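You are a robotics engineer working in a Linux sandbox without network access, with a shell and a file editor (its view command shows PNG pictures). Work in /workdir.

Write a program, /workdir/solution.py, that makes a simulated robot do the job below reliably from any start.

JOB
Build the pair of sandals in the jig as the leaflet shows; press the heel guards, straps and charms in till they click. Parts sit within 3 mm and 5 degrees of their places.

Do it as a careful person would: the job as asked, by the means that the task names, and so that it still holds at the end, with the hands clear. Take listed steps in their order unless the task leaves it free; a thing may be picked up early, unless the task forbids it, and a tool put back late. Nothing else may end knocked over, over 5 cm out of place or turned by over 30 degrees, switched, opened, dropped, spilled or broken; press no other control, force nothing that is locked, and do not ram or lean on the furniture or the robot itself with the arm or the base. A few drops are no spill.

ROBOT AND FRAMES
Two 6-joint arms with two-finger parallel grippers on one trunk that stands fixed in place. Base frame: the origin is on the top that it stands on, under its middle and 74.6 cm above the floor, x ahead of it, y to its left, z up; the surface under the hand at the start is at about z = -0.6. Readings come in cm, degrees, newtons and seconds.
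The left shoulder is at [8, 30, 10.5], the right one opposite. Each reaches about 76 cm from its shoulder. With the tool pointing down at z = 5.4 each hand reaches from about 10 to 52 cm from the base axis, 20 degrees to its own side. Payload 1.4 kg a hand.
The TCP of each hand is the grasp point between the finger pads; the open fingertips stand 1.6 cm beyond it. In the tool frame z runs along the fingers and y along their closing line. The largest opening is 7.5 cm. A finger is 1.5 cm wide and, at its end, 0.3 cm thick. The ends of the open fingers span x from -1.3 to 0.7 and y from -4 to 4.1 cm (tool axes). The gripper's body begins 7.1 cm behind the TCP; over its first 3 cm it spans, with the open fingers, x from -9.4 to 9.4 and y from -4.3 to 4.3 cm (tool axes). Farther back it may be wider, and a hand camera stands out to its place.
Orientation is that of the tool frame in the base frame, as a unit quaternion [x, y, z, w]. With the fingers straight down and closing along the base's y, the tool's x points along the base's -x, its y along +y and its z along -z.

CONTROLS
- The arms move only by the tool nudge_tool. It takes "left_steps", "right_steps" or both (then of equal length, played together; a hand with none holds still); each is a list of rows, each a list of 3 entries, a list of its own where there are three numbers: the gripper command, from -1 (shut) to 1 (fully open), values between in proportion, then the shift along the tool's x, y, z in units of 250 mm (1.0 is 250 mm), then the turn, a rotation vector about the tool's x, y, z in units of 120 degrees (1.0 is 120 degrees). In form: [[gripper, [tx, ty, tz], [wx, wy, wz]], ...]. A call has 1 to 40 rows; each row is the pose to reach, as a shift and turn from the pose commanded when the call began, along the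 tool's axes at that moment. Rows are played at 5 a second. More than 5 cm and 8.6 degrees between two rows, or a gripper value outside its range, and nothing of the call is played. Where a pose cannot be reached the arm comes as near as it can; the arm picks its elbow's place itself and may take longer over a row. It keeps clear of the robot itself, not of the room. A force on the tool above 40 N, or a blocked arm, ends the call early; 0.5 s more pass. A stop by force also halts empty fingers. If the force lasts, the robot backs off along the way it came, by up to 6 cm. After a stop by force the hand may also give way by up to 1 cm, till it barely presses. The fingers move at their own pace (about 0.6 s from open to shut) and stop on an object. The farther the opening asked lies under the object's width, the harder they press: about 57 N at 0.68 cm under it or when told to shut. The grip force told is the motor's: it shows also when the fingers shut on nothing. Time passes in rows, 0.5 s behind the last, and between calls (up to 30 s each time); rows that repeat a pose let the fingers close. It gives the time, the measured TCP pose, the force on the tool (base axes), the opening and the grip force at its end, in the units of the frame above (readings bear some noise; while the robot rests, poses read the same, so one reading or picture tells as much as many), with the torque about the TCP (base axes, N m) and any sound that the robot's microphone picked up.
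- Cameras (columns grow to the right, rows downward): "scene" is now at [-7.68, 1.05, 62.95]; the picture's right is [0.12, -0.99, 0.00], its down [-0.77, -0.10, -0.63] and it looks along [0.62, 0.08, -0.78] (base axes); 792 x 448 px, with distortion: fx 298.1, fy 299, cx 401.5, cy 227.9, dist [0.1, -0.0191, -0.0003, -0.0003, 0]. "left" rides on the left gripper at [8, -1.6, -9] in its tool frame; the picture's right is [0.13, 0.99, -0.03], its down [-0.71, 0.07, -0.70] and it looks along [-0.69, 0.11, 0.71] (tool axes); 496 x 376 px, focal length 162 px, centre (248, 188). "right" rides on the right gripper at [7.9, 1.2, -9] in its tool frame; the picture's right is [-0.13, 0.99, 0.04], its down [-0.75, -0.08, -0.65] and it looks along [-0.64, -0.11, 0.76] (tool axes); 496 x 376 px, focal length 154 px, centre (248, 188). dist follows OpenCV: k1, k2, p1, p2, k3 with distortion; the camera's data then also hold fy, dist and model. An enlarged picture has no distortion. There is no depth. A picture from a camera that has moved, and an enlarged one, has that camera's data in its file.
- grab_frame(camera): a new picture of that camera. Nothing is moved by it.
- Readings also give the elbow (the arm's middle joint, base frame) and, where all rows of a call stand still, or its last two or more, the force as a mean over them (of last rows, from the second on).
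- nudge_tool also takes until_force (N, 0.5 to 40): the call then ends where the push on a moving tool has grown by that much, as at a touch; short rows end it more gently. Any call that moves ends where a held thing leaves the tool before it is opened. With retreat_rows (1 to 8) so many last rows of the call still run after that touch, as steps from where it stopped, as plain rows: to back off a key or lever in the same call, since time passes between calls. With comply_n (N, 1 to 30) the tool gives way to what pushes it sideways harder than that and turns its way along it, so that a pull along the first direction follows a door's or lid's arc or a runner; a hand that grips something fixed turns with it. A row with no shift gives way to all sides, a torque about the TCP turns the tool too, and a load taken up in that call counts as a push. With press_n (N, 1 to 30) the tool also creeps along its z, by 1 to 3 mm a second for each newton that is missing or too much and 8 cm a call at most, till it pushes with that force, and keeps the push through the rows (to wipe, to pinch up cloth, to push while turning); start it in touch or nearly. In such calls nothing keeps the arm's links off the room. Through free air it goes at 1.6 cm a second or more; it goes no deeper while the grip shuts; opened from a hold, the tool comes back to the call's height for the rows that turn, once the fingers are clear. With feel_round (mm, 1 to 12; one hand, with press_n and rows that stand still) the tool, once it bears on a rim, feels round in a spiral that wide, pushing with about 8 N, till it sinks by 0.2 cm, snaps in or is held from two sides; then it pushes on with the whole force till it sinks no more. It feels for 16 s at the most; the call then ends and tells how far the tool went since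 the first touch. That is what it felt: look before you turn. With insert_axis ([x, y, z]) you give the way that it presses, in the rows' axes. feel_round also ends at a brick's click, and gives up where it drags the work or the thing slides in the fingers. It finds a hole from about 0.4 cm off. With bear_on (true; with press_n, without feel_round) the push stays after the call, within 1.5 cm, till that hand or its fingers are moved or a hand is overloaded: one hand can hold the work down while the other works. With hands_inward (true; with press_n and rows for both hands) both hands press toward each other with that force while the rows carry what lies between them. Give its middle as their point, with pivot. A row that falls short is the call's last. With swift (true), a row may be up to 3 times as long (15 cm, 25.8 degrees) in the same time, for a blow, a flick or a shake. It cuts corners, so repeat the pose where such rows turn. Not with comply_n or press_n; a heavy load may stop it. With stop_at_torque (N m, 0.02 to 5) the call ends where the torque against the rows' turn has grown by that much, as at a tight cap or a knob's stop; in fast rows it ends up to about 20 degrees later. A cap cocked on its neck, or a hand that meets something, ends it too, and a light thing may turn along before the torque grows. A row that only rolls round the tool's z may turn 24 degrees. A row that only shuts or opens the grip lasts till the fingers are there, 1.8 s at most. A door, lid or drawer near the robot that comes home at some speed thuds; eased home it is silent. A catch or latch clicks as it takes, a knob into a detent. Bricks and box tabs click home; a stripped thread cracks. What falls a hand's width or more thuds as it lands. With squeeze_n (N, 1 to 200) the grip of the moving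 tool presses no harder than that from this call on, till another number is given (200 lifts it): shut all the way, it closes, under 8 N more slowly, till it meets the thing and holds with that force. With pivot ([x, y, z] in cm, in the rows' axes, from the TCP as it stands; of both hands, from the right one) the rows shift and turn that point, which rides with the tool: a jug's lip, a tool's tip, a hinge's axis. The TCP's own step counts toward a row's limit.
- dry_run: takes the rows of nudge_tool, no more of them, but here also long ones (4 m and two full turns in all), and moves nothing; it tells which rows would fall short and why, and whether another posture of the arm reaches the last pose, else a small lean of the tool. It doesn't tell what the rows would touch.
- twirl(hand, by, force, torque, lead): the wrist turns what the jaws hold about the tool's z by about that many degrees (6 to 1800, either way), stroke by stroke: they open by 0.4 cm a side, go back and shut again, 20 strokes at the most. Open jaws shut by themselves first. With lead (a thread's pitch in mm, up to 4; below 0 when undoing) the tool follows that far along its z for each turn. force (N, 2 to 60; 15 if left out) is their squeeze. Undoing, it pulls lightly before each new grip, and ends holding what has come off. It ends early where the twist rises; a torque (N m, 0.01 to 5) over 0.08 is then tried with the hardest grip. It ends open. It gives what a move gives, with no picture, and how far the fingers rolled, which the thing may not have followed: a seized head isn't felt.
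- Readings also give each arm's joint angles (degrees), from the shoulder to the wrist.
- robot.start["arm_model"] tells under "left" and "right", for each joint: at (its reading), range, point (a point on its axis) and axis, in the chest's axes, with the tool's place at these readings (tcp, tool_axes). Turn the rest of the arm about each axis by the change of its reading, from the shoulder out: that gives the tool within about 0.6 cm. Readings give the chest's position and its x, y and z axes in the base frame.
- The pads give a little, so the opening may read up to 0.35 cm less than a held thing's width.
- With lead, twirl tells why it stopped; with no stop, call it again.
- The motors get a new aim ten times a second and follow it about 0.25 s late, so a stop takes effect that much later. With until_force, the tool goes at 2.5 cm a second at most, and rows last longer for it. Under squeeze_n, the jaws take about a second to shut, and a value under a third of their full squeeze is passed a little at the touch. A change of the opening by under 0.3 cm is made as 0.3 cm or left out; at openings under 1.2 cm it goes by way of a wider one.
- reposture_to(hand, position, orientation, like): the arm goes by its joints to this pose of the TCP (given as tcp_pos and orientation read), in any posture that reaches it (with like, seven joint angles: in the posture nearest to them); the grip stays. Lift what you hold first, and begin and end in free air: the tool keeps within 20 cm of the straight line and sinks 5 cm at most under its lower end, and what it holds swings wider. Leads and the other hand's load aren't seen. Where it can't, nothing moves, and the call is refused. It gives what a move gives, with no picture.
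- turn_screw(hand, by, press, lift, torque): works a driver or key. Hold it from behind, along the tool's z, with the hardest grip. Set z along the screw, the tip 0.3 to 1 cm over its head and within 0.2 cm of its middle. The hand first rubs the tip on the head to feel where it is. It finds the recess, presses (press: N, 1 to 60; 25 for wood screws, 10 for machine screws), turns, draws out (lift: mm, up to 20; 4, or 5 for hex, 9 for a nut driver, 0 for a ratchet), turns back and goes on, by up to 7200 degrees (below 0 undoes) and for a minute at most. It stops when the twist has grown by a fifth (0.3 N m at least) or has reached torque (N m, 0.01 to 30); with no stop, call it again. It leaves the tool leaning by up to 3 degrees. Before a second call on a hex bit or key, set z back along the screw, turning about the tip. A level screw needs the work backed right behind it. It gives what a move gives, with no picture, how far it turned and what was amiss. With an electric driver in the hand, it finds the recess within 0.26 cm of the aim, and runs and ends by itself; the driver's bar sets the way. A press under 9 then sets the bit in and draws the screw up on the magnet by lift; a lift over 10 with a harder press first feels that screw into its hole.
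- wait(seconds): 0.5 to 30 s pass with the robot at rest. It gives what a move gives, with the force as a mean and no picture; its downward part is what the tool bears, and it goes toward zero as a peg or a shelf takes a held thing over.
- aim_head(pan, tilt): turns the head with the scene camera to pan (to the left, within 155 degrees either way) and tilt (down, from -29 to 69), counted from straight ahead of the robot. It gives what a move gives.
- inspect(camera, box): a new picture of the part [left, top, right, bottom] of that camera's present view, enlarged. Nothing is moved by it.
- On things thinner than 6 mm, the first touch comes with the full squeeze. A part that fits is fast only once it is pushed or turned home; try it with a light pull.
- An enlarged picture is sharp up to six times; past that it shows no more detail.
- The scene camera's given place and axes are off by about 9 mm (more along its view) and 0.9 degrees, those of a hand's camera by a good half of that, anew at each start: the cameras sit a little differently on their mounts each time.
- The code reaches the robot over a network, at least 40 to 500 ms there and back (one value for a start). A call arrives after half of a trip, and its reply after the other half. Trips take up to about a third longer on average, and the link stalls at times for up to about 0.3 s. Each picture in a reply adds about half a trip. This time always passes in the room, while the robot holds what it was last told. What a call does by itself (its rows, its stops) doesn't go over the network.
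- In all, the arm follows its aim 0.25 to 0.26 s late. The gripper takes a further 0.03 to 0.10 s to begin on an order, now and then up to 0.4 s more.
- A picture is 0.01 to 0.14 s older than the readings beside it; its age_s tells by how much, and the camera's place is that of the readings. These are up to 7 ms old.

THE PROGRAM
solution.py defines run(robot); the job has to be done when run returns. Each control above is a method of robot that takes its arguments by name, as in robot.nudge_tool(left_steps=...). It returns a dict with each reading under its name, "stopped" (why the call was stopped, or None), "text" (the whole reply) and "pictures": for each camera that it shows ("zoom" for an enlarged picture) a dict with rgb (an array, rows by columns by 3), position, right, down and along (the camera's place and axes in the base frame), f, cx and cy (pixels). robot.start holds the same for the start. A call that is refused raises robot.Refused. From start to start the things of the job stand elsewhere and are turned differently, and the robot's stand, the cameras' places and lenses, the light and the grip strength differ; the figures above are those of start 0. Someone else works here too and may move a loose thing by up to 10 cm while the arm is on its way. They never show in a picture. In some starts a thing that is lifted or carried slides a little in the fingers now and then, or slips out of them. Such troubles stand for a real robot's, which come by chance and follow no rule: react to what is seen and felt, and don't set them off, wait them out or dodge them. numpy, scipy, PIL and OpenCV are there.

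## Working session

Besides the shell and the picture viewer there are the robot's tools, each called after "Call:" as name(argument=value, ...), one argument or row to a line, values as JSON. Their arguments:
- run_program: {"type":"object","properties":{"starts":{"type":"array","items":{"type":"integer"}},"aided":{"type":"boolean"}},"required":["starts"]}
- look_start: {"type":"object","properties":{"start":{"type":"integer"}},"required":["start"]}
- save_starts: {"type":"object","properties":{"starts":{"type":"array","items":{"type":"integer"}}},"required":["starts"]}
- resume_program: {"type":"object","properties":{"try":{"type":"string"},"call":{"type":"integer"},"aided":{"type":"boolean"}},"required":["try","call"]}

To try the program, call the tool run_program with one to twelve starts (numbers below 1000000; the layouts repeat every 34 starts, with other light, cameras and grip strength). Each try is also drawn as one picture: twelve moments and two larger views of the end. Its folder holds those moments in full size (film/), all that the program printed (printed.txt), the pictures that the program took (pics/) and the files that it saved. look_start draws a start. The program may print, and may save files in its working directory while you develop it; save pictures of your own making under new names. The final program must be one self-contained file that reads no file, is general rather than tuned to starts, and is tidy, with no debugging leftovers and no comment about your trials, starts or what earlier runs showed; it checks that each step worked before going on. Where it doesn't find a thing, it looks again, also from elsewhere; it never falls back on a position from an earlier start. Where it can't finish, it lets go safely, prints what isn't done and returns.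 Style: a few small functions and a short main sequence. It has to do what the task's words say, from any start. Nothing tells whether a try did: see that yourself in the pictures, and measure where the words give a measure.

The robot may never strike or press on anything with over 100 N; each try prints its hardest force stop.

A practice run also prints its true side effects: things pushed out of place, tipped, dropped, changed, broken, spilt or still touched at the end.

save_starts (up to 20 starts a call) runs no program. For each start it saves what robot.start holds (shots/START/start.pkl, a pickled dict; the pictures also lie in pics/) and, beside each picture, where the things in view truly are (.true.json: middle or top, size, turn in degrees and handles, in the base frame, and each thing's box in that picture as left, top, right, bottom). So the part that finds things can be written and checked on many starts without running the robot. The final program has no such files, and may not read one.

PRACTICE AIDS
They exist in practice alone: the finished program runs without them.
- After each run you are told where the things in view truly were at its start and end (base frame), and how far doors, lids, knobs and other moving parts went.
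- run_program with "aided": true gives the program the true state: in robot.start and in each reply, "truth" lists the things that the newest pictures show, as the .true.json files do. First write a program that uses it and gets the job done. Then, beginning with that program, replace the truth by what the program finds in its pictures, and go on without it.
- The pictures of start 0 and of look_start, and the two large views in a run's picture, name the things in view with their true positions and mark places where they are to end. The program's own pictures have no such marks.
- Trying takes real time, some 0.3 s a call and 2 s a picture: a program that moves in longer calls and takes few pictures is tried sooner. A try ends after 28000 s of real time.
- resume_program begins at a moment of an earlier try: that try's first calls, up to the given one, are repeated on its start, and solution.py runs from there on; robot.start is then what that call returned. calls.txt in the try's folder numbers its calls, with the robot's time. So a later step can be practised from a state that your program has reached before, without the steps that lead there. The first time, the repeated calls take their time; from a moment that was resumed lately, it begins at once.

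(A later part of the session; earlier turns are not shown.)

Call:
run_program(
  starts=[506,478,479,482,487,488,492,493,495,499,501,505],
)

```text
start 506: the program ran to its end; ended at 2913 s after 1281 calls; force stops 0; side effects: none; picture: runs/062_start506/film.png
truly, at the start (base frame, cm): left-foot sandal sole middle [33.4, -27.0, 1.0], turned -83.0 degrees; round heel cushion middle [19.1, 18.9, 0.4], turned -29.0 degrees; square toe cushion middle [20.8, 36.3, 0.4], turned -130.0 degrees; left-foot footbed middle [47.6, 46.7, 0.4], turned 77.0 degrees; right-foot sandal sole middle [40.9, 61.9, 1.0], turned -134.0 degrees; round heel cushion middle [28.5, 1.2, 0.4], turned -16.0 degrees; square toe cushion middle [13.9, 26.2, 0.4], turned 72.0 degrees; right-foot footbed middle [45.5, -14.0, 0.4], turned 74.0 degrees; orange heel guard middle [14.5, 45.7, 1.0], turned -97.0 degrees; orange sandal strap middle [52.1, 34.0, 2.3], turned -68.0 degrees; yellow star charm middle [60.2, 5.2, 0.7], turned -23.0 degrees; blue ball charm middle [25.9, 22.8, 0.7], turned -54.0 degrees; white cloud charm middle [60.4, 11.2, 0.5], turned 154.0 degrees; teal heel guard middle [62.6, 23.1, 1.0], turned -89.0 degrees; teal sandal strap middle [28.0, -15.0, 2.3], turned -106.0 degrees; purple flower charm middle [29.2, 33.9, 0.7], turned 133.0 degrees
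truly, at the end (base frame, cm): left-foot sandal sole middle [40.3, 23.5, 1.4], turned -100.0 degrees; left-foot footbed middle [40.5, 23.4, 2.4], turned -100.0 degrees; right-foot sandal sole middle [38.5, 13.7, 1.4], turned -100.0 degrees; right-foot footbed middle [38.7, 13.7, 2.4], turned -100.0 degrees; orange heel guard middle [33.4, 24.7, 3.0], turned -99.0 degrees; orange sandal strap middle [43.3, 22.9, 3.5], turned -100.0 degrees; yellow star charm middle [45.2, 22.7, 5.9], turned -26.0 degrees; blue ball charm middle [43.3, 22.9, 5.9], turned -78.0 degrees; white cloud charm middle [41.5, 23.3, 5.9], turned -100.0 degrees; teal heel guard middle [31.6, 15.0, 3.0], turned -101.0 degrees; teal sandal strap middle [41.5, 13.2, 3.5], turned -100.0 degrees; purple flower charm middle [43.3, 12.8, 5.9], turned -172.0 degrees; red heart charm middle [41.4, 13.2, 5.9], turned -100.0 degrees; green diamond charm middle [39.6, 13.5, 5.9], turned -99.0 degrees

start 478: the program ran to its end; ended at 1440 s after 521 calls; force stops 0; side effects: none; picture: runs/062_start478/film.png
truly, at the start (base frame, cm): left-foot sandal sole middle [23.2, 21.2, 0.6], turned -83.0 degrees; round heel cushion middle [36.2, -0.4, 0.0], turned -148.0 degrees; square toe cushion middle [11.4, -16.7, 0.0], turned -47.0 degrees; left-foot footbed middle [35.7, 8.7, 0.0], turned -73.0 degrees; right-foot sandal sole middle [47.9, -54.4, 0.6], turned -81.0 degrees; round heel cushion middle [21.4, -41.7, 0.0], turned 3.0 degrees; square toe cushion middle [53.9, -32.5, 0.0], turned -64.0 degrees; right-foot footbed middle [44.6, -40.1, 0.0], turned -57.0 degrees; orange heel guard middle [39.1, -32.0, 0.7], turned 87.0 degrees; orange sandal strap middle [21.5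, -18.1, 1.9], turned -150.0 degrees; yellow star charm middle [64.8, -13.4, 0.3], turned -118.0 degrees; blue ball charm middle [13.9, -5.0, 0.3], turned -30.0 degrees; white cloud charm middle [52.0, -5.1, 0.1], turned -73.0 degrees; teal heel guard middle [50.6, -61.1, 0.7], turned 5.0 degrees; teal sandal strap middle [64.7, -33.9, 1.9], turned 170.0 degrees; purple flower charm middle [51.3, -28.6, 0.3], turned -56.0 degrees
truly, at the end (base frame, cm): left-foot sandal sole middle [23.2, 21.2, 0.6], turned -83.0 degrees; round heel cushion middle [36.2, -0.4, 0.0], turned -148.0 degrees; square toe cushion middle [11.4, -16.7, 0.0], turned -47.0 degrees; left-foot footbed middle [35.7, 8.7, 0.0], turned -73.0 degrees; right-foot sandal sole middle [47.9, -54.4, 0.6], turned -81.0 degrees; right-foot footbed middle [44.6, -40.1, 0.0], turned -57.0 degrees; orange heel guard middle [39.1, -32.0, 0.7], turned 87.0 degrees; orange sandal strap middle [21.5, -18.1, 1.9], turned -150.0 degrees; yellow star charm middle [59.3, -18.2, 0.3], turned 179.0 degrees; blue ball charm middle [13.9, -5.0, 0.3], turned -30.0 degrees; white cloud charm middle [26.1, -54.6, 0.1], turned -106.0 degrees; teal heel guard middle [50.6, -61.1, 0.7], turned 5.0 degrees; teal sandal strap middle [35.5, 17.8, 1.9], turned -106.0 degrees; purple flower charm middle [23.3, -1.1, 0.3], turned 44.0 degrees; red heart charm middle [17.7, 6.6, 0.3], turned -74.0 degrees; green diamond charm middle [38.5, 8.3, 1.2], turned 137.0 degrees
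Stopped: no hand gets at the yellow star charm. Not fitted: left sole, right sole, left round cushion, left square cushion, right round cushion, right square cushion, left footbed, right footbed, orange heel guard, teal heel guard, orange strap, teal strap, white cloud charm, blue ball charm, yellow star charm, green diamond charm, red heart charm, purple flower charm.

start 479: the program ran to its end; ended at 3029 s after 1351 calls; force stops 0; side effects: none; picture: runs/062_start479/film.png
truly, at the start (base frame, cm): left-foot sandal sole middle [11.1, -13.1, 0.6], turned 33.0 degrees; round heel cushion middle [33.1, 40.7, 0.0], turned 57.0 degrees; square toe cushion middle [20.6, 32.1, 0.0], turned -78.0 degrees; left-foot footbed middle [39.4, -24.5, 0.0], turned 135.0 degrees; right-foot sandal sole middle [51.9, 46.7, 0.6], turned 104.0 degrees; round heel cushion middle [29.9, -18.4, 0.0], turned 37.0 degrees; square toe cushion middle [24.9, -6.4, 0.0], turned -178.0 degrees; right-foot footbed middle [47.4, 33.3, 0.0], turned -130.0 degrees; orange heel guard middle [22.3, 23.9, 0.7], turned 96.0 degrees; orange sandal strap middle [14.5, 13.1, 1.9], turned 38.0 degrees; yellow star charm middle [31.3, 1.5, 0.7], turned 135.0 degrees; blue ball charm middle [36.3, 24.5, 0.3], turned 8.0 degrees; white cloud charm middle [60.9, 27.9, 0.1], turned -163.0 degrees; teal heel guard middle [24.6, -22.2, 0.7], turned 132.0 degrees; teal sandal strap middle [44.4, 23.2, 1.9], turned 25.0 degrees; purple flower charm middle [43.8, 6.0, 0.7], turned 177.0 degrees
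truly, at the end (base frame, cm): left-foot sandal sole middle [38.7, 10.9, 1.0], turned -122.0 degrees; round heel cushion middle [34.1, 13.6, 1.2], turned 60.0 degrees; left-foot footbed middle [38.8, 10.7, 2.0], turned -122.0 degrees; right-foot sandal sole middle [33.4, 2.3, 1.0], turned -122.0 degrees; right-foot footbed middle [33.7, 2.2, 2.0], turned -121.0 degrees; orange heel guard middle [32.7, 14.6, 2.6], turned -122.0 degrees; orange sandal strap middle [41.2, 9.3, 3.1], turned -121.0 degrees; yellow star charm middle [42.8, 8.4, 5.5], turned 23.0 degrees; blue ball charm middle [41.2, 9.3, 5.5], turned -124.0 degrees; white cloud charm middle [39.7, 10.2, 5.5], turned -120.0 degrees; teal heel guard middle [27.5, 6.0, 2.6], turned -121.0 degrees; teal sandal strap middle [36.0, 0.7, 3.1], turned -121.0 degrees; purple flower charm middle [37.6, -0.3, 5.5], turned 95.0 degrees; red heart charm middle [36.0, 0.7, 5.5], turned -123.0 degrees; green diamond charm middle [34.4, 1.7, 5.5], turned -31.0 degrees; packet of price tickets middle [34.5, -54.4, 1.8], turned -100.0 degrees

start 482: the program ran to its end; ended at 2597 s after 1323 calls; force stops 1, the hardest at 275 N; side effects: none; picture: runs/062_start482/film.png
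truly, at the start (base frame, cm): left-foot sandal sole middle [42.9, 46.2, 0.4], turned -106.0 degrees; round heel cushion middle [29.2, 19.8, -0.3], turned -80.0 degrees; square toe cushion middle [34.0, 15.5, -0.3], turned 101.0 degrees; left-foot footbed middle [26.0, -31.7, -0.2], turned 111.0 degrees; right-foot sandal sole middle [50.3, -40.9, 0.4], turned 116.0 degrees; round heel cushion middle [10.3, 11.8, -0.3], turned -117.0 degrees; square toe cushion middle [20.0, -18.1, -0.3], turned -13.0 degrees; right-foot footbed middle [23.9, 28.6, -0.2], turned -86.0 degrees; orange heel guard middle [15.6, 8.5, 0.4], turned 111.0 degrees; orange sandal strap middle [38.4, 24.5, 1.6], turned -131.0 degrees; yellow star charm middle [49.3, 17.2, 0.0], turned 16.0 degrees; blue ball charm middle [56.3, -4.5, 0.0], turned 10.0 degrees; white cloud charm middle [36.1, -19.2, -0.1], turned -69.0 degrees; teal heel guard middle [18.6, -3.3, 0.4], turned 111.0 degrees; teal sandal strap middle [42.8, -19.6, 1.6], turned 34.0 degrees; purple flower charm middle [58.5, -19.0, 0.0], turned 174.0 degrees
truly, at the end (base frame, cm): left-foot sandal sole middle [35.8, 50.2, 0.4], turned -58.0 degrees; round heel cushion middle [32.8, -2.4, 0.9], turned -78.0 degrees; square toe cushion middle [43.0, 23.0, -0.3], turned -96.0 degrees; left-foot footbed middle [37.3, 48.1, 4.7], turned 23.0 degrees; right-foot sandal sole middle [38.2, -2.4, 0.8], turned -89.0 degrees; round heel cushion middle [33.5, 50.2, 1.5], turned -127.0 degrees; square toe cushion middle [41.4, -2.4, 0.9], turned 91.0 degrees; right-foot footbed middle [23.9, 28.6, -0.2], turned -86.0 degrees; orange heel guard middle [15.6, 8.5, 0.4], turned 111.0 degrees; orange sandal strap middle [36.9, 28.4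, 1.6], turned -151.0 degrees; yellow star charm middle [24.2, 50.9, 0.0], turned 134.0 degrees; blue ball charm middle [23.0, 4.6, 0.0], turned -16.0 degrees; white cloud charm middle [36.1, -19.2, -0.1], turned -69.0 degrees; teal heel guard middle [18.6, -3.3, 0.4], turned 111.0 degrees; teal sandal strap middle [42.8, -19.6, 1.6], turned 34.0 degrees; purple flower charm middle [58.5, -19.0, 0.0], turned 174.0 degrees
Stopped: the left footbed is not in sight. Not fitted: left footbed, right footbed, orange heel guard, teal heel guard, orange strap, teal strap, white cloud charm, blue ball charm, yellow star charm, green diamond charm, red heart charm, purple flower charm.

start 487: the program ran to its end; ended at 2624 s after 1057 calls; force stops 0; side effects: none; picture: runs/062_start487/film.png
truly, at the start (base frame, cm): left-foot sandal sole middle [23.8, -26.5, 0.3], turned -165.0 degrees; round heel cushion middle [22.6, 21.4, -0.4], turned 46.0 degrees; square toe cushion middle [40.9, 34.1, -0.4], turned -26.0 degrees; left-foot footbed middle [36.1, 49.4, -0.3], turned -81.0 degrees; right-foot sandal sole middle [41.8, 62.0, 0.3], turned 85.0 degrees; round heel cushion middle [20.1, 4.2, -0.4], turned 12.0 degrees; square toe cushion middle [18.2, 25.1, -0.4], turned 176.0 degrees; right-foot footbed middle [34.5, -11.9, -0.3], turned 0.0 degrees; orange heel guard middle [22.6, 38.1, 0.3], turned 20.0 degrees; orange sandal strap middle [55.8, 32.4, 1.5], turned 31.0 degrees; yellow star charm middle [65.4, 7.2, -0.1], turned 85.0 degrees; blue ball charm middle [54.8, 25.6, -0.1], turned -77.0 degrees; white cloud charm middle [25.4, 30.5, -0.2], turned 95.0 degrees; teal heel guard middle [62.0, 3.2, 0.3], turned 102.0 degrees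; teal sandal strap middle [47.1, -11.7, 1.5], turned -162.0 degrees; purple flower charm middle [46.3, 10.4, 0.3], turned -11.0 degrees
truly, at the end (base frame, cm): left-foot sandal sole middle [42.6, 21.3, 0.7], turned -102.0 degrees; square toe cushion middle [43.7, 10.7, 0.8], turned -103.0 degrees; left-foot footbed middle [42.8, 21.3, 1.7], turned -102.0 degrees; right-foot sandal sole middle [40.6, 11.4, 0.7], turned -102.0 degrees; right-foot footbed middle [40.8, 11.4, 1.7], turned -102.0 degrees; orange heel guard middle [35.7, 22.7, 2.2], turned -101.0 degrees; orange sandal strap middle [45.5, 20.6, 2.8], turned -102.0 degrees; yellow star charm middle [47.3, 20.3, 5.2], turned 44.0 degrees; blue ball charm middle [45.5, 20.6, 5.2], turned -120.0 degrees; white cloud charm middle [43.7, 21.0, 5.2], turned -101.0 degrees; teal heel guard middle [33.7, 12.9, 2.3], turned -101.0 degrees; teal sandal strap middle [43.6, 10.8, 2.8], turned -103.0 degrees; purple flower charm middle [45.4, 10.4, 5.2], turned 42.0 degrees; red heart charm middle [43.5, 10.8, 5.2], turned -101.0 degrees; green diamond charm middle [41.7, 11.2, 5.2], turned 77.0 degrees

start 488: the program ran to its end; ended at 2663 s after 1179 calls; force stops 0; side effects: none; picture: runs/062_start488/film.png
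truly, at the start (base frame, cm): left-foot sandal sole middle [28.8, -40.9, 0.7], turned -141.0 degrees; round heel cushion middle [28.5, 23.0, 0.0], turned -136.0 degrees; square toe cushion middle [22.0, 52.5, 0.0], turned -118.0 degrees; left-foot footbed middle [30.5, 31.7, 0.1], turned -83.0 degrees; right-foot sandal sole middle [35.9, 39.8, 0.7], turned -90.0 degrees; round heel cushion middle [60.8, 0.7, 0.0], turned -154.0 degrees; square toe cushion middle [13.6, 1.4, 0.0], turned -151.0 degrees; right-foot footbed middle [27.6, -22.8, 0.1], turned -46.0 degrees; orange heel guard middle [60.8, 8.1, 0.7], turned 174.0 degrees; orange sandal strap middle [42.8, 20.2, 1.9], turned 66.0 degrees; yellow star charm middle [20.6, -2.9, 0.3], turned -5.0 degrees; blue ball charm middle [35.5, -0.9, 0.7], turned -11.0 degrees; white cloud charm middle [31.7, -20.7, 1.1], turned 102.0 degrees; teal heel guard middle [57.0, -22.4, 0.7], turned -76.0 degrees; teal sandal strap middle [51.7, -14.8, 1.9], turned -125.0 degrees; purple flower charm middle [37.2, 14.6, 0.3], turned 87.0 degrees
truly, at the end (base frame, cm): left-foot sandal sole middle [35.3, 7.4, 1.1], turned -90.0 degrees; left-foot footbed middle [35.5, 7.3, 2.1], turned -90.0 degrees; right-foot sandal sole middle [35.2, -2.6, 1.1], turned -91.0 degrees; round heel cushion middle [29.8, 7.4, 1.2], turned -75.0 degrees; right-foot footbed middle [35.3, -2.6, 2.1], turned -91.0 degrees; orange heel guard middle [28.2, 7.4, 2.7], turned -91.0 degrees; orange sandal strap middle [38.3, 7.4, 3.2], turned -89.0 degrees; yellow star charm middle [40.1, 7.3, 5.6], turned 127.0 degrees; blue ball charm middle [38.3, 7.4, 5.6], turned 113.0 degrees; white cloud charm middle [36.4, 7.4, 5.6], turned -89.0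 degrees; teal heel guard middle [28.2, -2.4, 2.7], turned -92.0 degrees; teal sandal strap middle [38.2, -2.7, 3.2], turned -91.0 degrees; purple flower charm middle [40.1, -2.7, 5.6], turned -160.0 degrees; red heart charm middle [38.2, -2.7, 5.6], turned -94.0 degrees; green diamond charm middle [36.3, -2.6, 5.6], turned -93.0 degrees

start 492: the program ran to its end; ended at 2683 s after 1249 calls; force stops 0; side effects: none; picture: runs/062_start492/film.png
truly, at the start (base frame, cm): left-foot sandal sole middle [47.0, -32.8, 0.2], turned 126.0 degrees; round heel cushion middle [24.0, -39.2, -0.5], turned -24.0 degrees; square toe cushion middle [16.3, -1.8, -0.5], turned 158.0 degrees; left-foot footbed middle [34.2, 27.8, -0.4], turned 71.0 degrees; right-foot sandal sole middle [33.5, 40.5, 0.2], turned -57.0 degrees; round heel cushion middle [11.0, -5.6, -0.5], turned 40.0 degrees; square toe cushion middle [28.5, 16.9, -0.5], turned -36.0 degrees; right-foot footbed middle [18.7, -26.9, -0.4], turned 173.0 degrees; orange heel guard middle [39.7, -44.8, 0.2], turned -46.0 degrees; orange sandal strap middle [40.7, 18.5, 1.4], turned 109.0 degrees; yellow star charm middle [28.0, -14.0, -0.2], turned 173.0 degrees; blue ball charm middle [61.3, 0.2, -0.2], turned 164.0 degrees; white cloud charm middle [16.1, 8.8, -0.3], turned -146.0 degrees; teal heel guard middle [8.2, 14.4, 0.2], turned -81.0 degrees; teal sandal strap middle [32.4, -30.1, 1.4], turned 49.0 degrees; purple flower charm middle [33.6, 16.2, -0.2], turned -53.0 degrees
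truly, at the end (base frame, cm): left-foot sandal sole middle [33.8, 4.6, 0.6], turned -93.0 degrees; left-foot footbed middle [34.0, 4.6, 1.6], turned -93.0 degrees; right-foot sandal sole middle [33.3, -5.4, 0.6], turned -92.0 degrees; square toe cushion middle [36.4, -5.4, 0.7], turned -92.0 degrees; right-foot footbed middle [33.4, -5.3, 1.6], turned -92.0 degrees; orange heel guard middle [26.8, 4.9, 2.1], turned -94.0 degrees; orange sandal strap middle [36.8, 4.5, 2.6], turned -92.0 degrees; yellow star charm middle [38.7, 4.5, 5.1], turned -21.0 degrees; blue ball charm middle [36.8, 4.5, 5.1], turned 10.0 degrees; white cloud charm middle [35.0, 4.5, 5.1], turned -94.0 degrees; teal heel guard middle [26.2, -5.1, 2.1], turned -93.0 degrees; teal sandal strap middle [36.3, -5.4, 2.6], turned -92.0 degrees; purple flower charm middle [38.2, -5.5, 5.1], turned -17.0 degrees; red heart charm middle [36.3, -5.4, 5.1], turned -91.0 degrees; green diamond charm middle [34.4, -5.4, 5.1], turned -2.0 degrees

start 493: the program ran to its end; ended at 2007 s after 989 calls; force stops 0; side effects: none; picture: runs/062_start493/film.png
truly, at the start (base frame, cm): left-foot sandal sole middle [22.6, -36.3, 0.8], turned 43.0 degrees; round heel cushion middle [57.5, 40.0, 0.1], turned 2.0 degrees; square toe cushion middle [51.7, 18.1, 0.1], turned 49.0 degrees; left-foot footbed middle [22.0, 30.5, 0.2], turned -32.0 degrees; right-foot sandal sole middle [31.5, 49.1, 0.8], turned -69.0 degrees; round heel cushion middle [59.1, -0.8, 0.1], turned -86.0 degrees; square toe cushion middle [48.1, -15.6, 0.1], turned -151.0 degrees; right-foot footbed middle [14.7, -4.4, 0.2], turned 150.0 degrees; orange heel guard middle [33.2, 29.6, 0.8], turned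 93.0 degrees; orange sandal strap middle [43.2, 26.4, 2.0], turned 150.0 degrees; yellow star charm middle [26.9, -4.3, 0.5], turned -25.0 degrees; blue ball charm middle [38.6, 31.0, 0.4], turned -15.0 degrees; white cloud charm middle [54.1, 36.1, 0.3], turned -35.0 degrees; teal heel guard middle [18.3, 16.8, 0.8], turned -73.0 degrees; teal sandal strap middle [50.3, -24.4, 2.0], turned 156.0 degrees; purple flower charm middle [39.6, -2.0, 0.9], turned -9.0 degrees
truly, at the end (base frame, cm): left-foot sandal sole middle [39.3, 10.6, 1.2], turned -102.0 degrees; round heel cushion middle [32.0, 2.0, 1.3], turned 30.0 degrees; square toe cushion middle [42.5, 9.9, 1.3], turned -102.0 degrees; left-foot footbed middle [39.5, 10.5, 2.2], turned -102.0 degrees; right-foot sandal sole middle [37.3, 0.8, 1.2], turned -102.0 degrees; round heel cushion middle [34.1, 11.7, 1.3], turned -138.0 degrees; right-foot footbed middle [37.5, 0.8, 2.2], turned -101.0 degrees; orange heel guard middle [32.5, 12.0, 2.8], turned -102.0 degrees; orange sandal strap middle [42.3, 9.9, 3.3], turned -102.0 degrees; yellow star charm middle [44.1, 9.4, 5.7], turned 116.0 degrees; blue ball charm middle [42.3, 9.9, 5.7], turned -113.0 degrees; white cloud charm middle [40.5, 10.3, 5.7], turned -102.0 degrees; teal heel guard middle [30.4, 2.3, 2.8], turned -101.0 degrees; teal sandal strap middle [40.2, 0.2, 3.3], turned -102.0 degrees; purple flower charm middle [42.1, -0.1, 5.7], turned -26.0 degrees; red heart charm middle [40.2, 0.2, 5.7], turned -106.0 degrees

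start 495: the program ran to its end; ended at 2470 s after 1179 calls; force stops 0; side effects: none; picture: runs/062_start495/film.png
truly, at the start (base frame, cm): left-foot sandal sole middle [26.8, 44.8, 0.6], turned -62.0 degrees; square toe cushion middle [24.1, 24.9, -0.1], turned -91.0 degrees; left-foot footbed middle [20.7, -18.9, 0.0], turned 102.0 degrees; right-foot sandal sole middle [33.5, -37.6, 0.6], turned 173.0 degrees; round heel cushion middle [18.2, -11.0, -0.1], turned 117.0 degrees; square toe cushion middle [21.6, 0.4, -0.1], turned -131.0 degrees; right-foot footbed middle [33.0, 54.9, 0.0], turned 92.0 degrees; orange heel guard middle [16.9, 21.3, 0.6], turned -95.0 degrees; orange sandal strap middle [41.7, 29.4, 1.8], turned -88.0 degrees; yellow star charm middle [48.4, -11.0, 0.2], turned 11.0 degrees; blue ball charm middle [29.3, 23.0, 0.2], turned 89.0 degrees; white cloud charm middle [35.8, -15.6, 0.1], turned -135.0 degrees; teal heel guard middle [62.7, 10.3, 0.6], turned 136.0 degrees; teal sandal strap middle [13.5, 1.0, 1.8], turned 66.0 degrees; purple flower charm middle [54.3, 9.8, 0.2], turned 98.0 degrees; red heart charm middle [36.1, 14.6, 0.6], turned 37.0 degrees
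truly, at the end (base frame, cm): left-foot sandal sole middle [35.7, 12.5, 1.0], turned -86.0 degrees; left-foot footbed middle [35.8, 12.4, 2.0], turned -86.0 degrees; right-foot sandal sole middle [36.2, 2.4, 1.0], turned -86.0 degrees; right-foot footbed middle [36.5, 2.4, 2.0], turned -86.0 degrees; orange heel guard middle [28.6, 11.9, 2.5], turned -86.0 degrees; orange sandal strap middle [38.7, 12.7, 3.0], turned -86.0 degrees; yellow star charm middle [40.6, 12.9, 5.5], turned -14.0 degrees; blue ball charm middle [38.7, 12.7, 5.5], turned -121.0 degrees; white cloud charm middle [36.8, 12.6, 5.5], turned -86.0 degrees; teal heel guard middle [29.2, 1.9, 2.5], turned -86.0 degrees; teal sandal strap middle [39.3, 2.6, 3.0], turned -86.0 degrees; purple flower charm middle [41.2, 2.7, 5.5], turned -159.0 degrees; red heart charm middle [39.2, 2.6, 5.5], turned -85.0 degrees; green diamond charm middle [37.4, 2.5, 5.5], turned 5.0 degrees

start 499: the program ran to its end; ended at 2380 s after 994 calls; force stops 0; side effects: none; picture: runs/062_start499/film.png
truly, at the start (base frame, cm): left-foot sandal sole middle [32.2, 58.0, 0.6], turned 70.0 degrees; round heel cushion middle [17.8, 27.1, 0.0], turned -86.0 degrees; square toe cushion middle [11.4, 23.4, 0.0], turned -175.0 degrees; left-foot footbed middle [29.3, 47.8, 0.0], turned -71.0 degrees; right-foot sandal sole middle [24.7, -23.6, 0.6], turned 112.0 degrees; round heel cushion middle [14.6, 6.9, 0.0], turned -176.0 degrees; square toe cushion middle [17.3, 12.0, 0.0], turned 166.0 degrees; right-foot footbed middle [36.7, -11.0, 0.0], turned 90.0 degrees; orange heel guard middle [19.4, 67.5, 0.7], turned -25.0 degrees; orange sandal strap middle [20.5, 38.4, 1.9], turned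 45.0 degrees; yellow star charm middle [53.0, 23.4, 0.3], turned -80.0 degrees; white cloud charm middle [35.6, 43.2, 0.1], turned -144.0 degrees; teal heel guard middle [58.8, 16.1, 0.7], turned 135.0 degrees; teal sandal strap middle [30.5, 2.5, 1.9], turned 121.0 degrees; purple flower charm middle [18.1, 32.9, 0.3], turned -6.0 degrees; red heart charm middle [10.6, 7.7, 0.3], turned -111.0 degrees
truly, at the end (base frame, cm): left-foot sandal sole middle [32.4, 25.6, 1.0], turned -85.0 degrees; left-foot footbed middle [32.6, 25.6, 2.0], turned -86.0 degrees; right-foot sandal sole middle [33.0, 15.5, 1.0], turned -86.0 degrees; right-foot footbed middle [33.2, 15.6, 2.0], turned -86.0 degrees; orange heel guard middle [25.4, 25.0, 2.6], turned -86.0 degrees; orange sandal strap middle [35.4, 25.8, 3.1], turned -85.0 degrees; yellow star charm middle [37.3, 26.0, 5.5], turned 59.0 degrees; blue ball charm middle [35.4, 25.8, 5.5], turned 113.0 degrees; white cloud charm middle [33.6, 25.7, 5.5], turned -85.0 degrees; teal heel guard middle [25.9, 15.1, 2.6], turned -85.0 degrees; teal sandal strap middle [36.0, 15.8, 3.1], turned -85.0 degrees; purple flower charm middle [37.8, 15.9, 5.5], turned 58.0 degrees; red heart charm middle [36.0, 15.8, 5.5], turned -84.0 degrees; green diamond charm middle [34.1, 15.6, 5.5], turned 6.0 degrees

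start 501: the program ran to its end; ended at 1616 s after 737 calls; force stops 0; side effects: none; picture: runs/062_start501/film.png
truly, at the start (base frame, cm): left-foot sandal sole middle [34.4, 56.4, 0.4], turned 82.0 degrees; round heel cushion middle [22.9, 5.7, -0.2], turned 115.0 degrees; square toe cushion middle [15.0, 6.5, -0.2], turned -147.0 degrees; left-foot footbed middle [16.2, -16.1, -0.2], turned -22.0 degrees; right-foot sandal sole middle [46.8, -30.7, 0.4], turned 115.0 degrees; round heel cushion middle [29.1, -3.6, -0.2], turned -55.0 degrees; square toe cushion middle [44.4, -11.5, -0.2], turned -99.0 degrees; right-foot footbed middle [42.7, 35.7, -0.2], turned -71.0 degrees; orange heel guard middle [36.2, -8.4, 0.5], turned 56.0 degrees; orange sandal strap middle [60.7, 4.6, 1.7], turned -34.0 degrees; yellow star charm middle [48.6, -12.9, 0.1], turned 147.0 degrees; blue ball charm middle [58.0, -3.8, 0.1], turned 26.0 degrees; white cloud charm middle [23.1, 12.8, -0.1], turned -152.0 degrees; teal heel guard middle [20.4, 21.1, 0.5], turned -152.0 degrees; teal sandal strap middle [27.4, 33.4, 1.7], turned -63.0 degrees; purple flower charm middle [50.4, 5.8, 0.0], turned 155.0 degrees
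truly, at the end (base frame, cm): left-foot sandal sole middle [34.4, 56.4, 0.4], turned 82.0 degrees; round heel cushion middle [22.9, 5.7, -0.2], turned 115.0 degrees; square toe cushion middle [15.0, 6.5, -0.2], turned -147.0 degrees; left-foot footbed middle [16.2, -16.1, -0.2], turned -22.0 degrees; right-foot sandal sole middle [46.8, -30.7, 0.4], turned 115.0 degrees; round heel cushion middle [29.1, -3.6, -0.2], turned -55.0 degrees; square toe cushion middle [44.4, -11.5, -0.2], turned -99.0 degrees; right-foot footbed middle [42.7, 35.7, -0.2], turned -71.0 degrees; orange heel guard middle [36.2, -8.4, 0.5], turned 56.0 degrees; orange sandal strap middle [60.7, 4.6, 1.7], turned -34.0 degrees; yellow star charm middle [48.6, -12.9, 0.1], turned 147.0 degrees; blue ball charm middle [58.0, -3.8, 0.1], turned 26.0 degrees; white cloud charm middle [23.1, 12.8, -0.1], turned -152.0 degrees; teal heel guard middle [20.4, 21.1, 0.5], turned -152.0 degrees; teal sandal strap middle [27.4, 33.4, 1.7], turned -63.0 degrees; purple flower charm middle [52.2, 13.3, 0.1], turned 84.0 degrees
Stopped: the green diamond charm is not where it was seen. Not fitted: left sole, right sole, left round cushion, left square cushion, right round cushion, right square cushion, left footbed, right footbed, orange heel guard, teal heel guard, orange strap, teal strap, white cloud charm, blue ball charm, yellow star charm, green diamond charm, red heart charm, purple flower charm.

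start 505: the program ran to its end; ended at 2720 s after 1239 calls; force stops 0; side effects: none; picture: runs/062_start505/film.png
truly, at the start (base frame, cm): left-foot sandal sole middle [25.0, 20.7, 0.8], turned -38.0 degrees; round heel cushion middle [21.9, -6.2, 0.2], turned 41.0 degrees; square toe cushion middle [4.7, -12.1, 0.2], turned -62.0 degrees; left-foot footbed middle [39.8, 8.6, 0.2], turned -66.0 degrees; right-foot sandal sole middle [44.5, -60.4, 0.8], turned 69.0 degrees; round heel cushion middle [13.7, -13.3, 0.2], turned 83.0 degrees; square toe cushion middle [60.9, -28.5, 0.2], turned -87.0 degrees; right-foot footbed middle [42.6, -40.3, 0.2], turned -78.0 degrees; orange heel guard middle [17.7, 9.8, 0.9], turned -116.0 degrees; orange sandal strap middle [43.0, 20.1, 2.1], turned -158.0 degrees; yellow star charm middle [56.5, -36.5, 0.5], turned -86.0 degrees; blue ball charm middle [38.6, -23.6, 0.9], turned -120.0 degrees; white cloud charm middle [64.2, -18.3, 0.3], turned 47.0 degrees; teal heel guard middle [23.9, -32.9, 0.9], turned 101.0 degrees; teal sandal strap middle [18.0, -23.8, 2.1], turned 71.0 degrees; purple flower charm middle [48.0, -1.6, 0.5], turned 174.0 degrees
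truly, at the end (base frame, cm): left-foot sandal sole middle [36.5, -11.8, 1.2], turned -82.0 degrees; left-foot footbed middle [36.7, -11.9, 2.2], turned -82.0 degrees; right-foot sandal sole middle [38.0, -21.7, 1.2], turned -81.0 degrees; right-foot footbed middle [38.2, -21.7, 2.2], turned -81.0 degrees; orange heel guard middle [29.6, -12.9, 2.8], turned -83.0 degrees; orange sandal strap middle [39.5, -11.4, 3.3], turned -82.0 degrees; yellow star charm middle [41.4, -11.2, 5.8], turned -156.0 degrees; blue ball charm middle [39.5, -11.4, 5.8], turned 124.0 degrees; white cloud charm middle [37.7, -11.7, 5.8], turned -83.0 degrees; teal heel guard middle [31.0, -22.8, 2.8], turned -81.0 degrees; teal sandal strap middle [41.0, -21.2, 3.3], turned -81.0 degrees; purple flower charm middle [42.9, -21.0, 5.8], turned -153.0 degrees; red heart charm middle [40.9, -21.2, 5.8], turned -78.0 degrees; green diamond charm middle [39.1, -21.5, 5.8], turned -171.0 degrees
```

```bash
cd /workdir; ls | head -100; ./R 062 | cut -c1-700
```

```text
B
K
L
R
S
__pycache__
build.sh
bundle.py
calibs.pkl
charmposes.pkl
ckmap.py
dev.py
dev_solution.py
devrun.py
e.py
e1.py
guardposes.pkl
jigfit.pkl
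jigfit2.pkl
kin.py
layouts
lib.py
mem.txt
models.py
mont.py
o1
o2
old
old_collect.py
outlines.pkl
pics
pics.py
runs
sandals.py
shots
snaps.py
solution.py
solution_061.py
src
src_048
src_049
src_050
src_052
src_053
src_056
src_058
src_059
src_060
src_060b
src_061
src_062
stack.py
start0
sub.py
t1.py
t10.py
t100.py
t101.py
t102.py
t103.py
t104.py
t105.py
t106.py
t11.py
t12.py
t13.py
t14.py
t15.py
t16.py
t17.py
t18.py
t19.py
t2.py
t20.py
t21.py
t22.py
t23.py
t24.py
t25.py
t26.py
t27.py
t28.py
t29.py
t3.py
t30.py
t31.py
t32.py
t33.py
t34.py
t35.py
t36.py
t37.py
t38.py
t39.py
t4.py
t40.py
t41.py
t42.py
t43.py
478 521 O|rhea a|wclo a|ysta a<moved@183><gone@191>lSSa<miss@236>a<miss@250><gone@259>laaa<nohand@327>a<moved@336><nohand@341>a<moved@350><nohand@355>a<moved@364><nohand@369>a<moved@378><nohand@383>a<moved@392>a<moved@402><nohand@406><nohand@411>a<moved@420><nohand@425>a<moved@434><nohand@439>a<moved@448><nohand@453>a<moved@462><nohand@467>a<moved@476><nohand@481>a<moved@490><nohand@495>a<moved@504>a<moved@514><nohand@518> GAVE@521 
479 1351 O|ysta a|rhea a|pflo a||||lsqu <gone@299>lD..m|||lfoo aD<drop@432>lD.m||ogua aaD.mmF|lfoo m|ogua aaD.mm|lfoo m|tgua aaD.mm|rfoo m||tstr D<sit@787>D.mm|wclo aaaaa...<drop@940>l<gone@949>lllaaa<drop@1055>laaaD.m|bbal D...m|||rhea D.....m|
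482 1323 O|rhea a|ysta a|bbal a|gdia a|||||rrou D<moved@342>D.m||lfoo aD.<gone@450>l|lsol m|lfoo D<moved@476>D<moved@488>D<drop@506>l<gone@515>lD<drop@541><gone@553>ll<gone@563>l34<unseen@699>ll<gone@711>l34<unseen@846>ll|ostr <gone@862>l|lfoo D<sit@884><gone@896>l36<unseen@1036>l36<unseen@1178>l36<unseen@1320> GAVE@1323 
487 1057 O|pflo a|bbal a|tgua a|ysta a||||||||rfoo D...m|ogua aD.mmF|lfoo m|ogua aaD.mm|lfoo m|tgua aD.mmF|rfoo m|tgua aaD.mm|rfoo m|||wclo aa.D...m|||||
488 1179 O|bbal a|rhea a|gdia a|ogua a|lrou SSa||||||||wclo a||ogua aD..mmF|lfoo mm|ogua aaD.mm|lfoo m||rfoo m|||wclo a<miss@836>a<moved@845>aaaa...D<moved@946>aD.m|||||
492 1249 O|rhea a|gdia a|bbal a|||||rrou D<drop@339>lD<miss@357>D.mm|||rfoo D<short@473>D<short@482>D.mmm|ogua aaD..mmF|lfoo m|ogua aaD.mm|lfoo m|tgua aD...mmF|rfoo m|tgua aaD.mm|rfoo m|||wclo aa.D...m|bbal D....m|ysta D.....m|||
493 989 O|pflo a<moved@130>a|lrou a|||||||||ogua aD..mmF|lfoo m|ogua aaD.mm|lfoo m||rfoo m||tstr D<sit@676>D.mm|wclo a.D.m|||gdia D....m|rhea aD....m|
495 1179 O|rrou |rhea a|gdia a|ysta a|pflo a|tgua a<sit@214>la|lsol <gone@247>lD.mmm<seat@307>m||||rrou <gone@399>lllSD.m|rsqu D<moved@463>D.m|||ogua aaD.mm|lfoo m|tgua aD..mmF|rfoo m|tgua aaD.mm|rfoo m|ostr D<drop@825>lD.mm||wclo aa.D.m|||||
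499 994 O|bbal <gone@110>lll|ysta a|tgua a|||||rrou D<moved@295>D.m|||||lfoo m|tgua aaD.mmF|rfoo mm|tgua aaD.mm|rfoo mm|ostr D<drop@673>lD.mm||wclo a...D...m|||gdia D...m||
501 737 O|pflo a<miss@137>|gdia a<fingers do not get down to the green diamond charm@149>|pflo S|gdia S<gone@193>l<gone@205>l35<gone@358><gone@367><unseen@367>l<gone@384><gone@394><gone@402>l35<unseen@539>l<gone@559><gone@568><gone@576>l35<unseen@713>l<gone@733> GAVE@737 
505 1239 O|bbal a|rhea a|pflo a|rsqu a|wclo a<moved@211>a<moved@223>Sa<moved@252>a<miss@270><gone@281>la|||||||||ogua aD.mmF|lfoo m|ogua a<drop@641>aaD.mm|lfoo m|tgua aaD.mm|rfoo m|ostr <gone@815>la<drop@833>laD.mm||wclo a<miss@953><gone@960>l<gone@975>laaD.m|||||
506 1281 O|wclo a<moved@129>a<miss@157>a<miss@186>|tgua Sa<moved@207>a<moved@218>a<sit@239>|wclo Sa|ysta a|lsol <gone@316>llaD.m|rsol D<sole the fingers do not get down to the right sole@383>D.m|||rrou D<moved@495>D<moved@502>D.m||||ogua aD.mmF|lfoo mm|ogua aaD.mm|lfoo m|tgua aaD.mmF|rfoo mm|tgua aaD.mm|rfoo m|||wclo a.D.m|||||
```

```bash
cd /workdir; cat L; cat R | head -30
```

```text
#!/bin/sh
# L run [regex to drop] : compact log
grep -v "options\| jig \|settle${2:+\|$2}" /workdir/runs/$1/log.txt | sed 's/  */ /g; s/\[ /[/g; s/ \]/]/g; s/\([ [-]\)0\./\1./g; s/ [0-9]*s / /; s/ charm//g; s/ cushion//g; s/ heel//g; s/recognise .* -> /rec /' | cut -c1-${W:-170}
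#!/usr/bin/env python3
"""R runprefix : one compact line per start"""
import sys,glob,re
for r in sorted(glob.glob('/workdir/runs/%s*'%sys.argv[1]),key=lambda r:int(r.split('start')[1])):
    out=[];
    for l in open(r+'/log.txt'):
        w=l.split()
        if len(w)<3 or not w[0].isdigit():
            if 'Error' in l:out.append(l.strip()[:90])
            continue
        k=w[2]
        if k=='==':out.append('|'+w[3][0]+(w[4] if w[4]!='heel' else 'guard')[:3]+' ')
        elif k in('aside','direct','shove','look_over','overview'):out.append({'aside':'a','direct':'D','shove':'S','look_over':'l','overview':'O'}[k])
        elif k=='depth':out.append('.')
        elif k=='misfit':out.append('m')
        elif k=='turn_over':out.append('F')
        elif k=='TROUBLE':
            for a,b in(('not where','gone'),('missed','miss'),('has moved','moved'),('does not sit','sit'),('left the tool','drop'),('go into','entry'),('no hand','nohand'),('not in its seat','seat'),('clear way','way'),('fell short','short'),('cannot reach','reach'),('in sight','unseen'),('force','FORCE'),('',' '.join(w[3:])[-50:])):
                if a in l:out.append('<%s@%s>'%(b,w[0]));break
        elif k in('GAVE','CRASH'):out.append(' %s@%s '%(k,w[0]))
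        n=w[0]
    print(r.split('start')[-1],n,re.sub(r'l{5,}',lambda m:'l%d'%len(m[0]),re.sub(r'\|\w+ a?D\.{1,2}m{1,2}(?=\||$)','|',''.join(out))))
```

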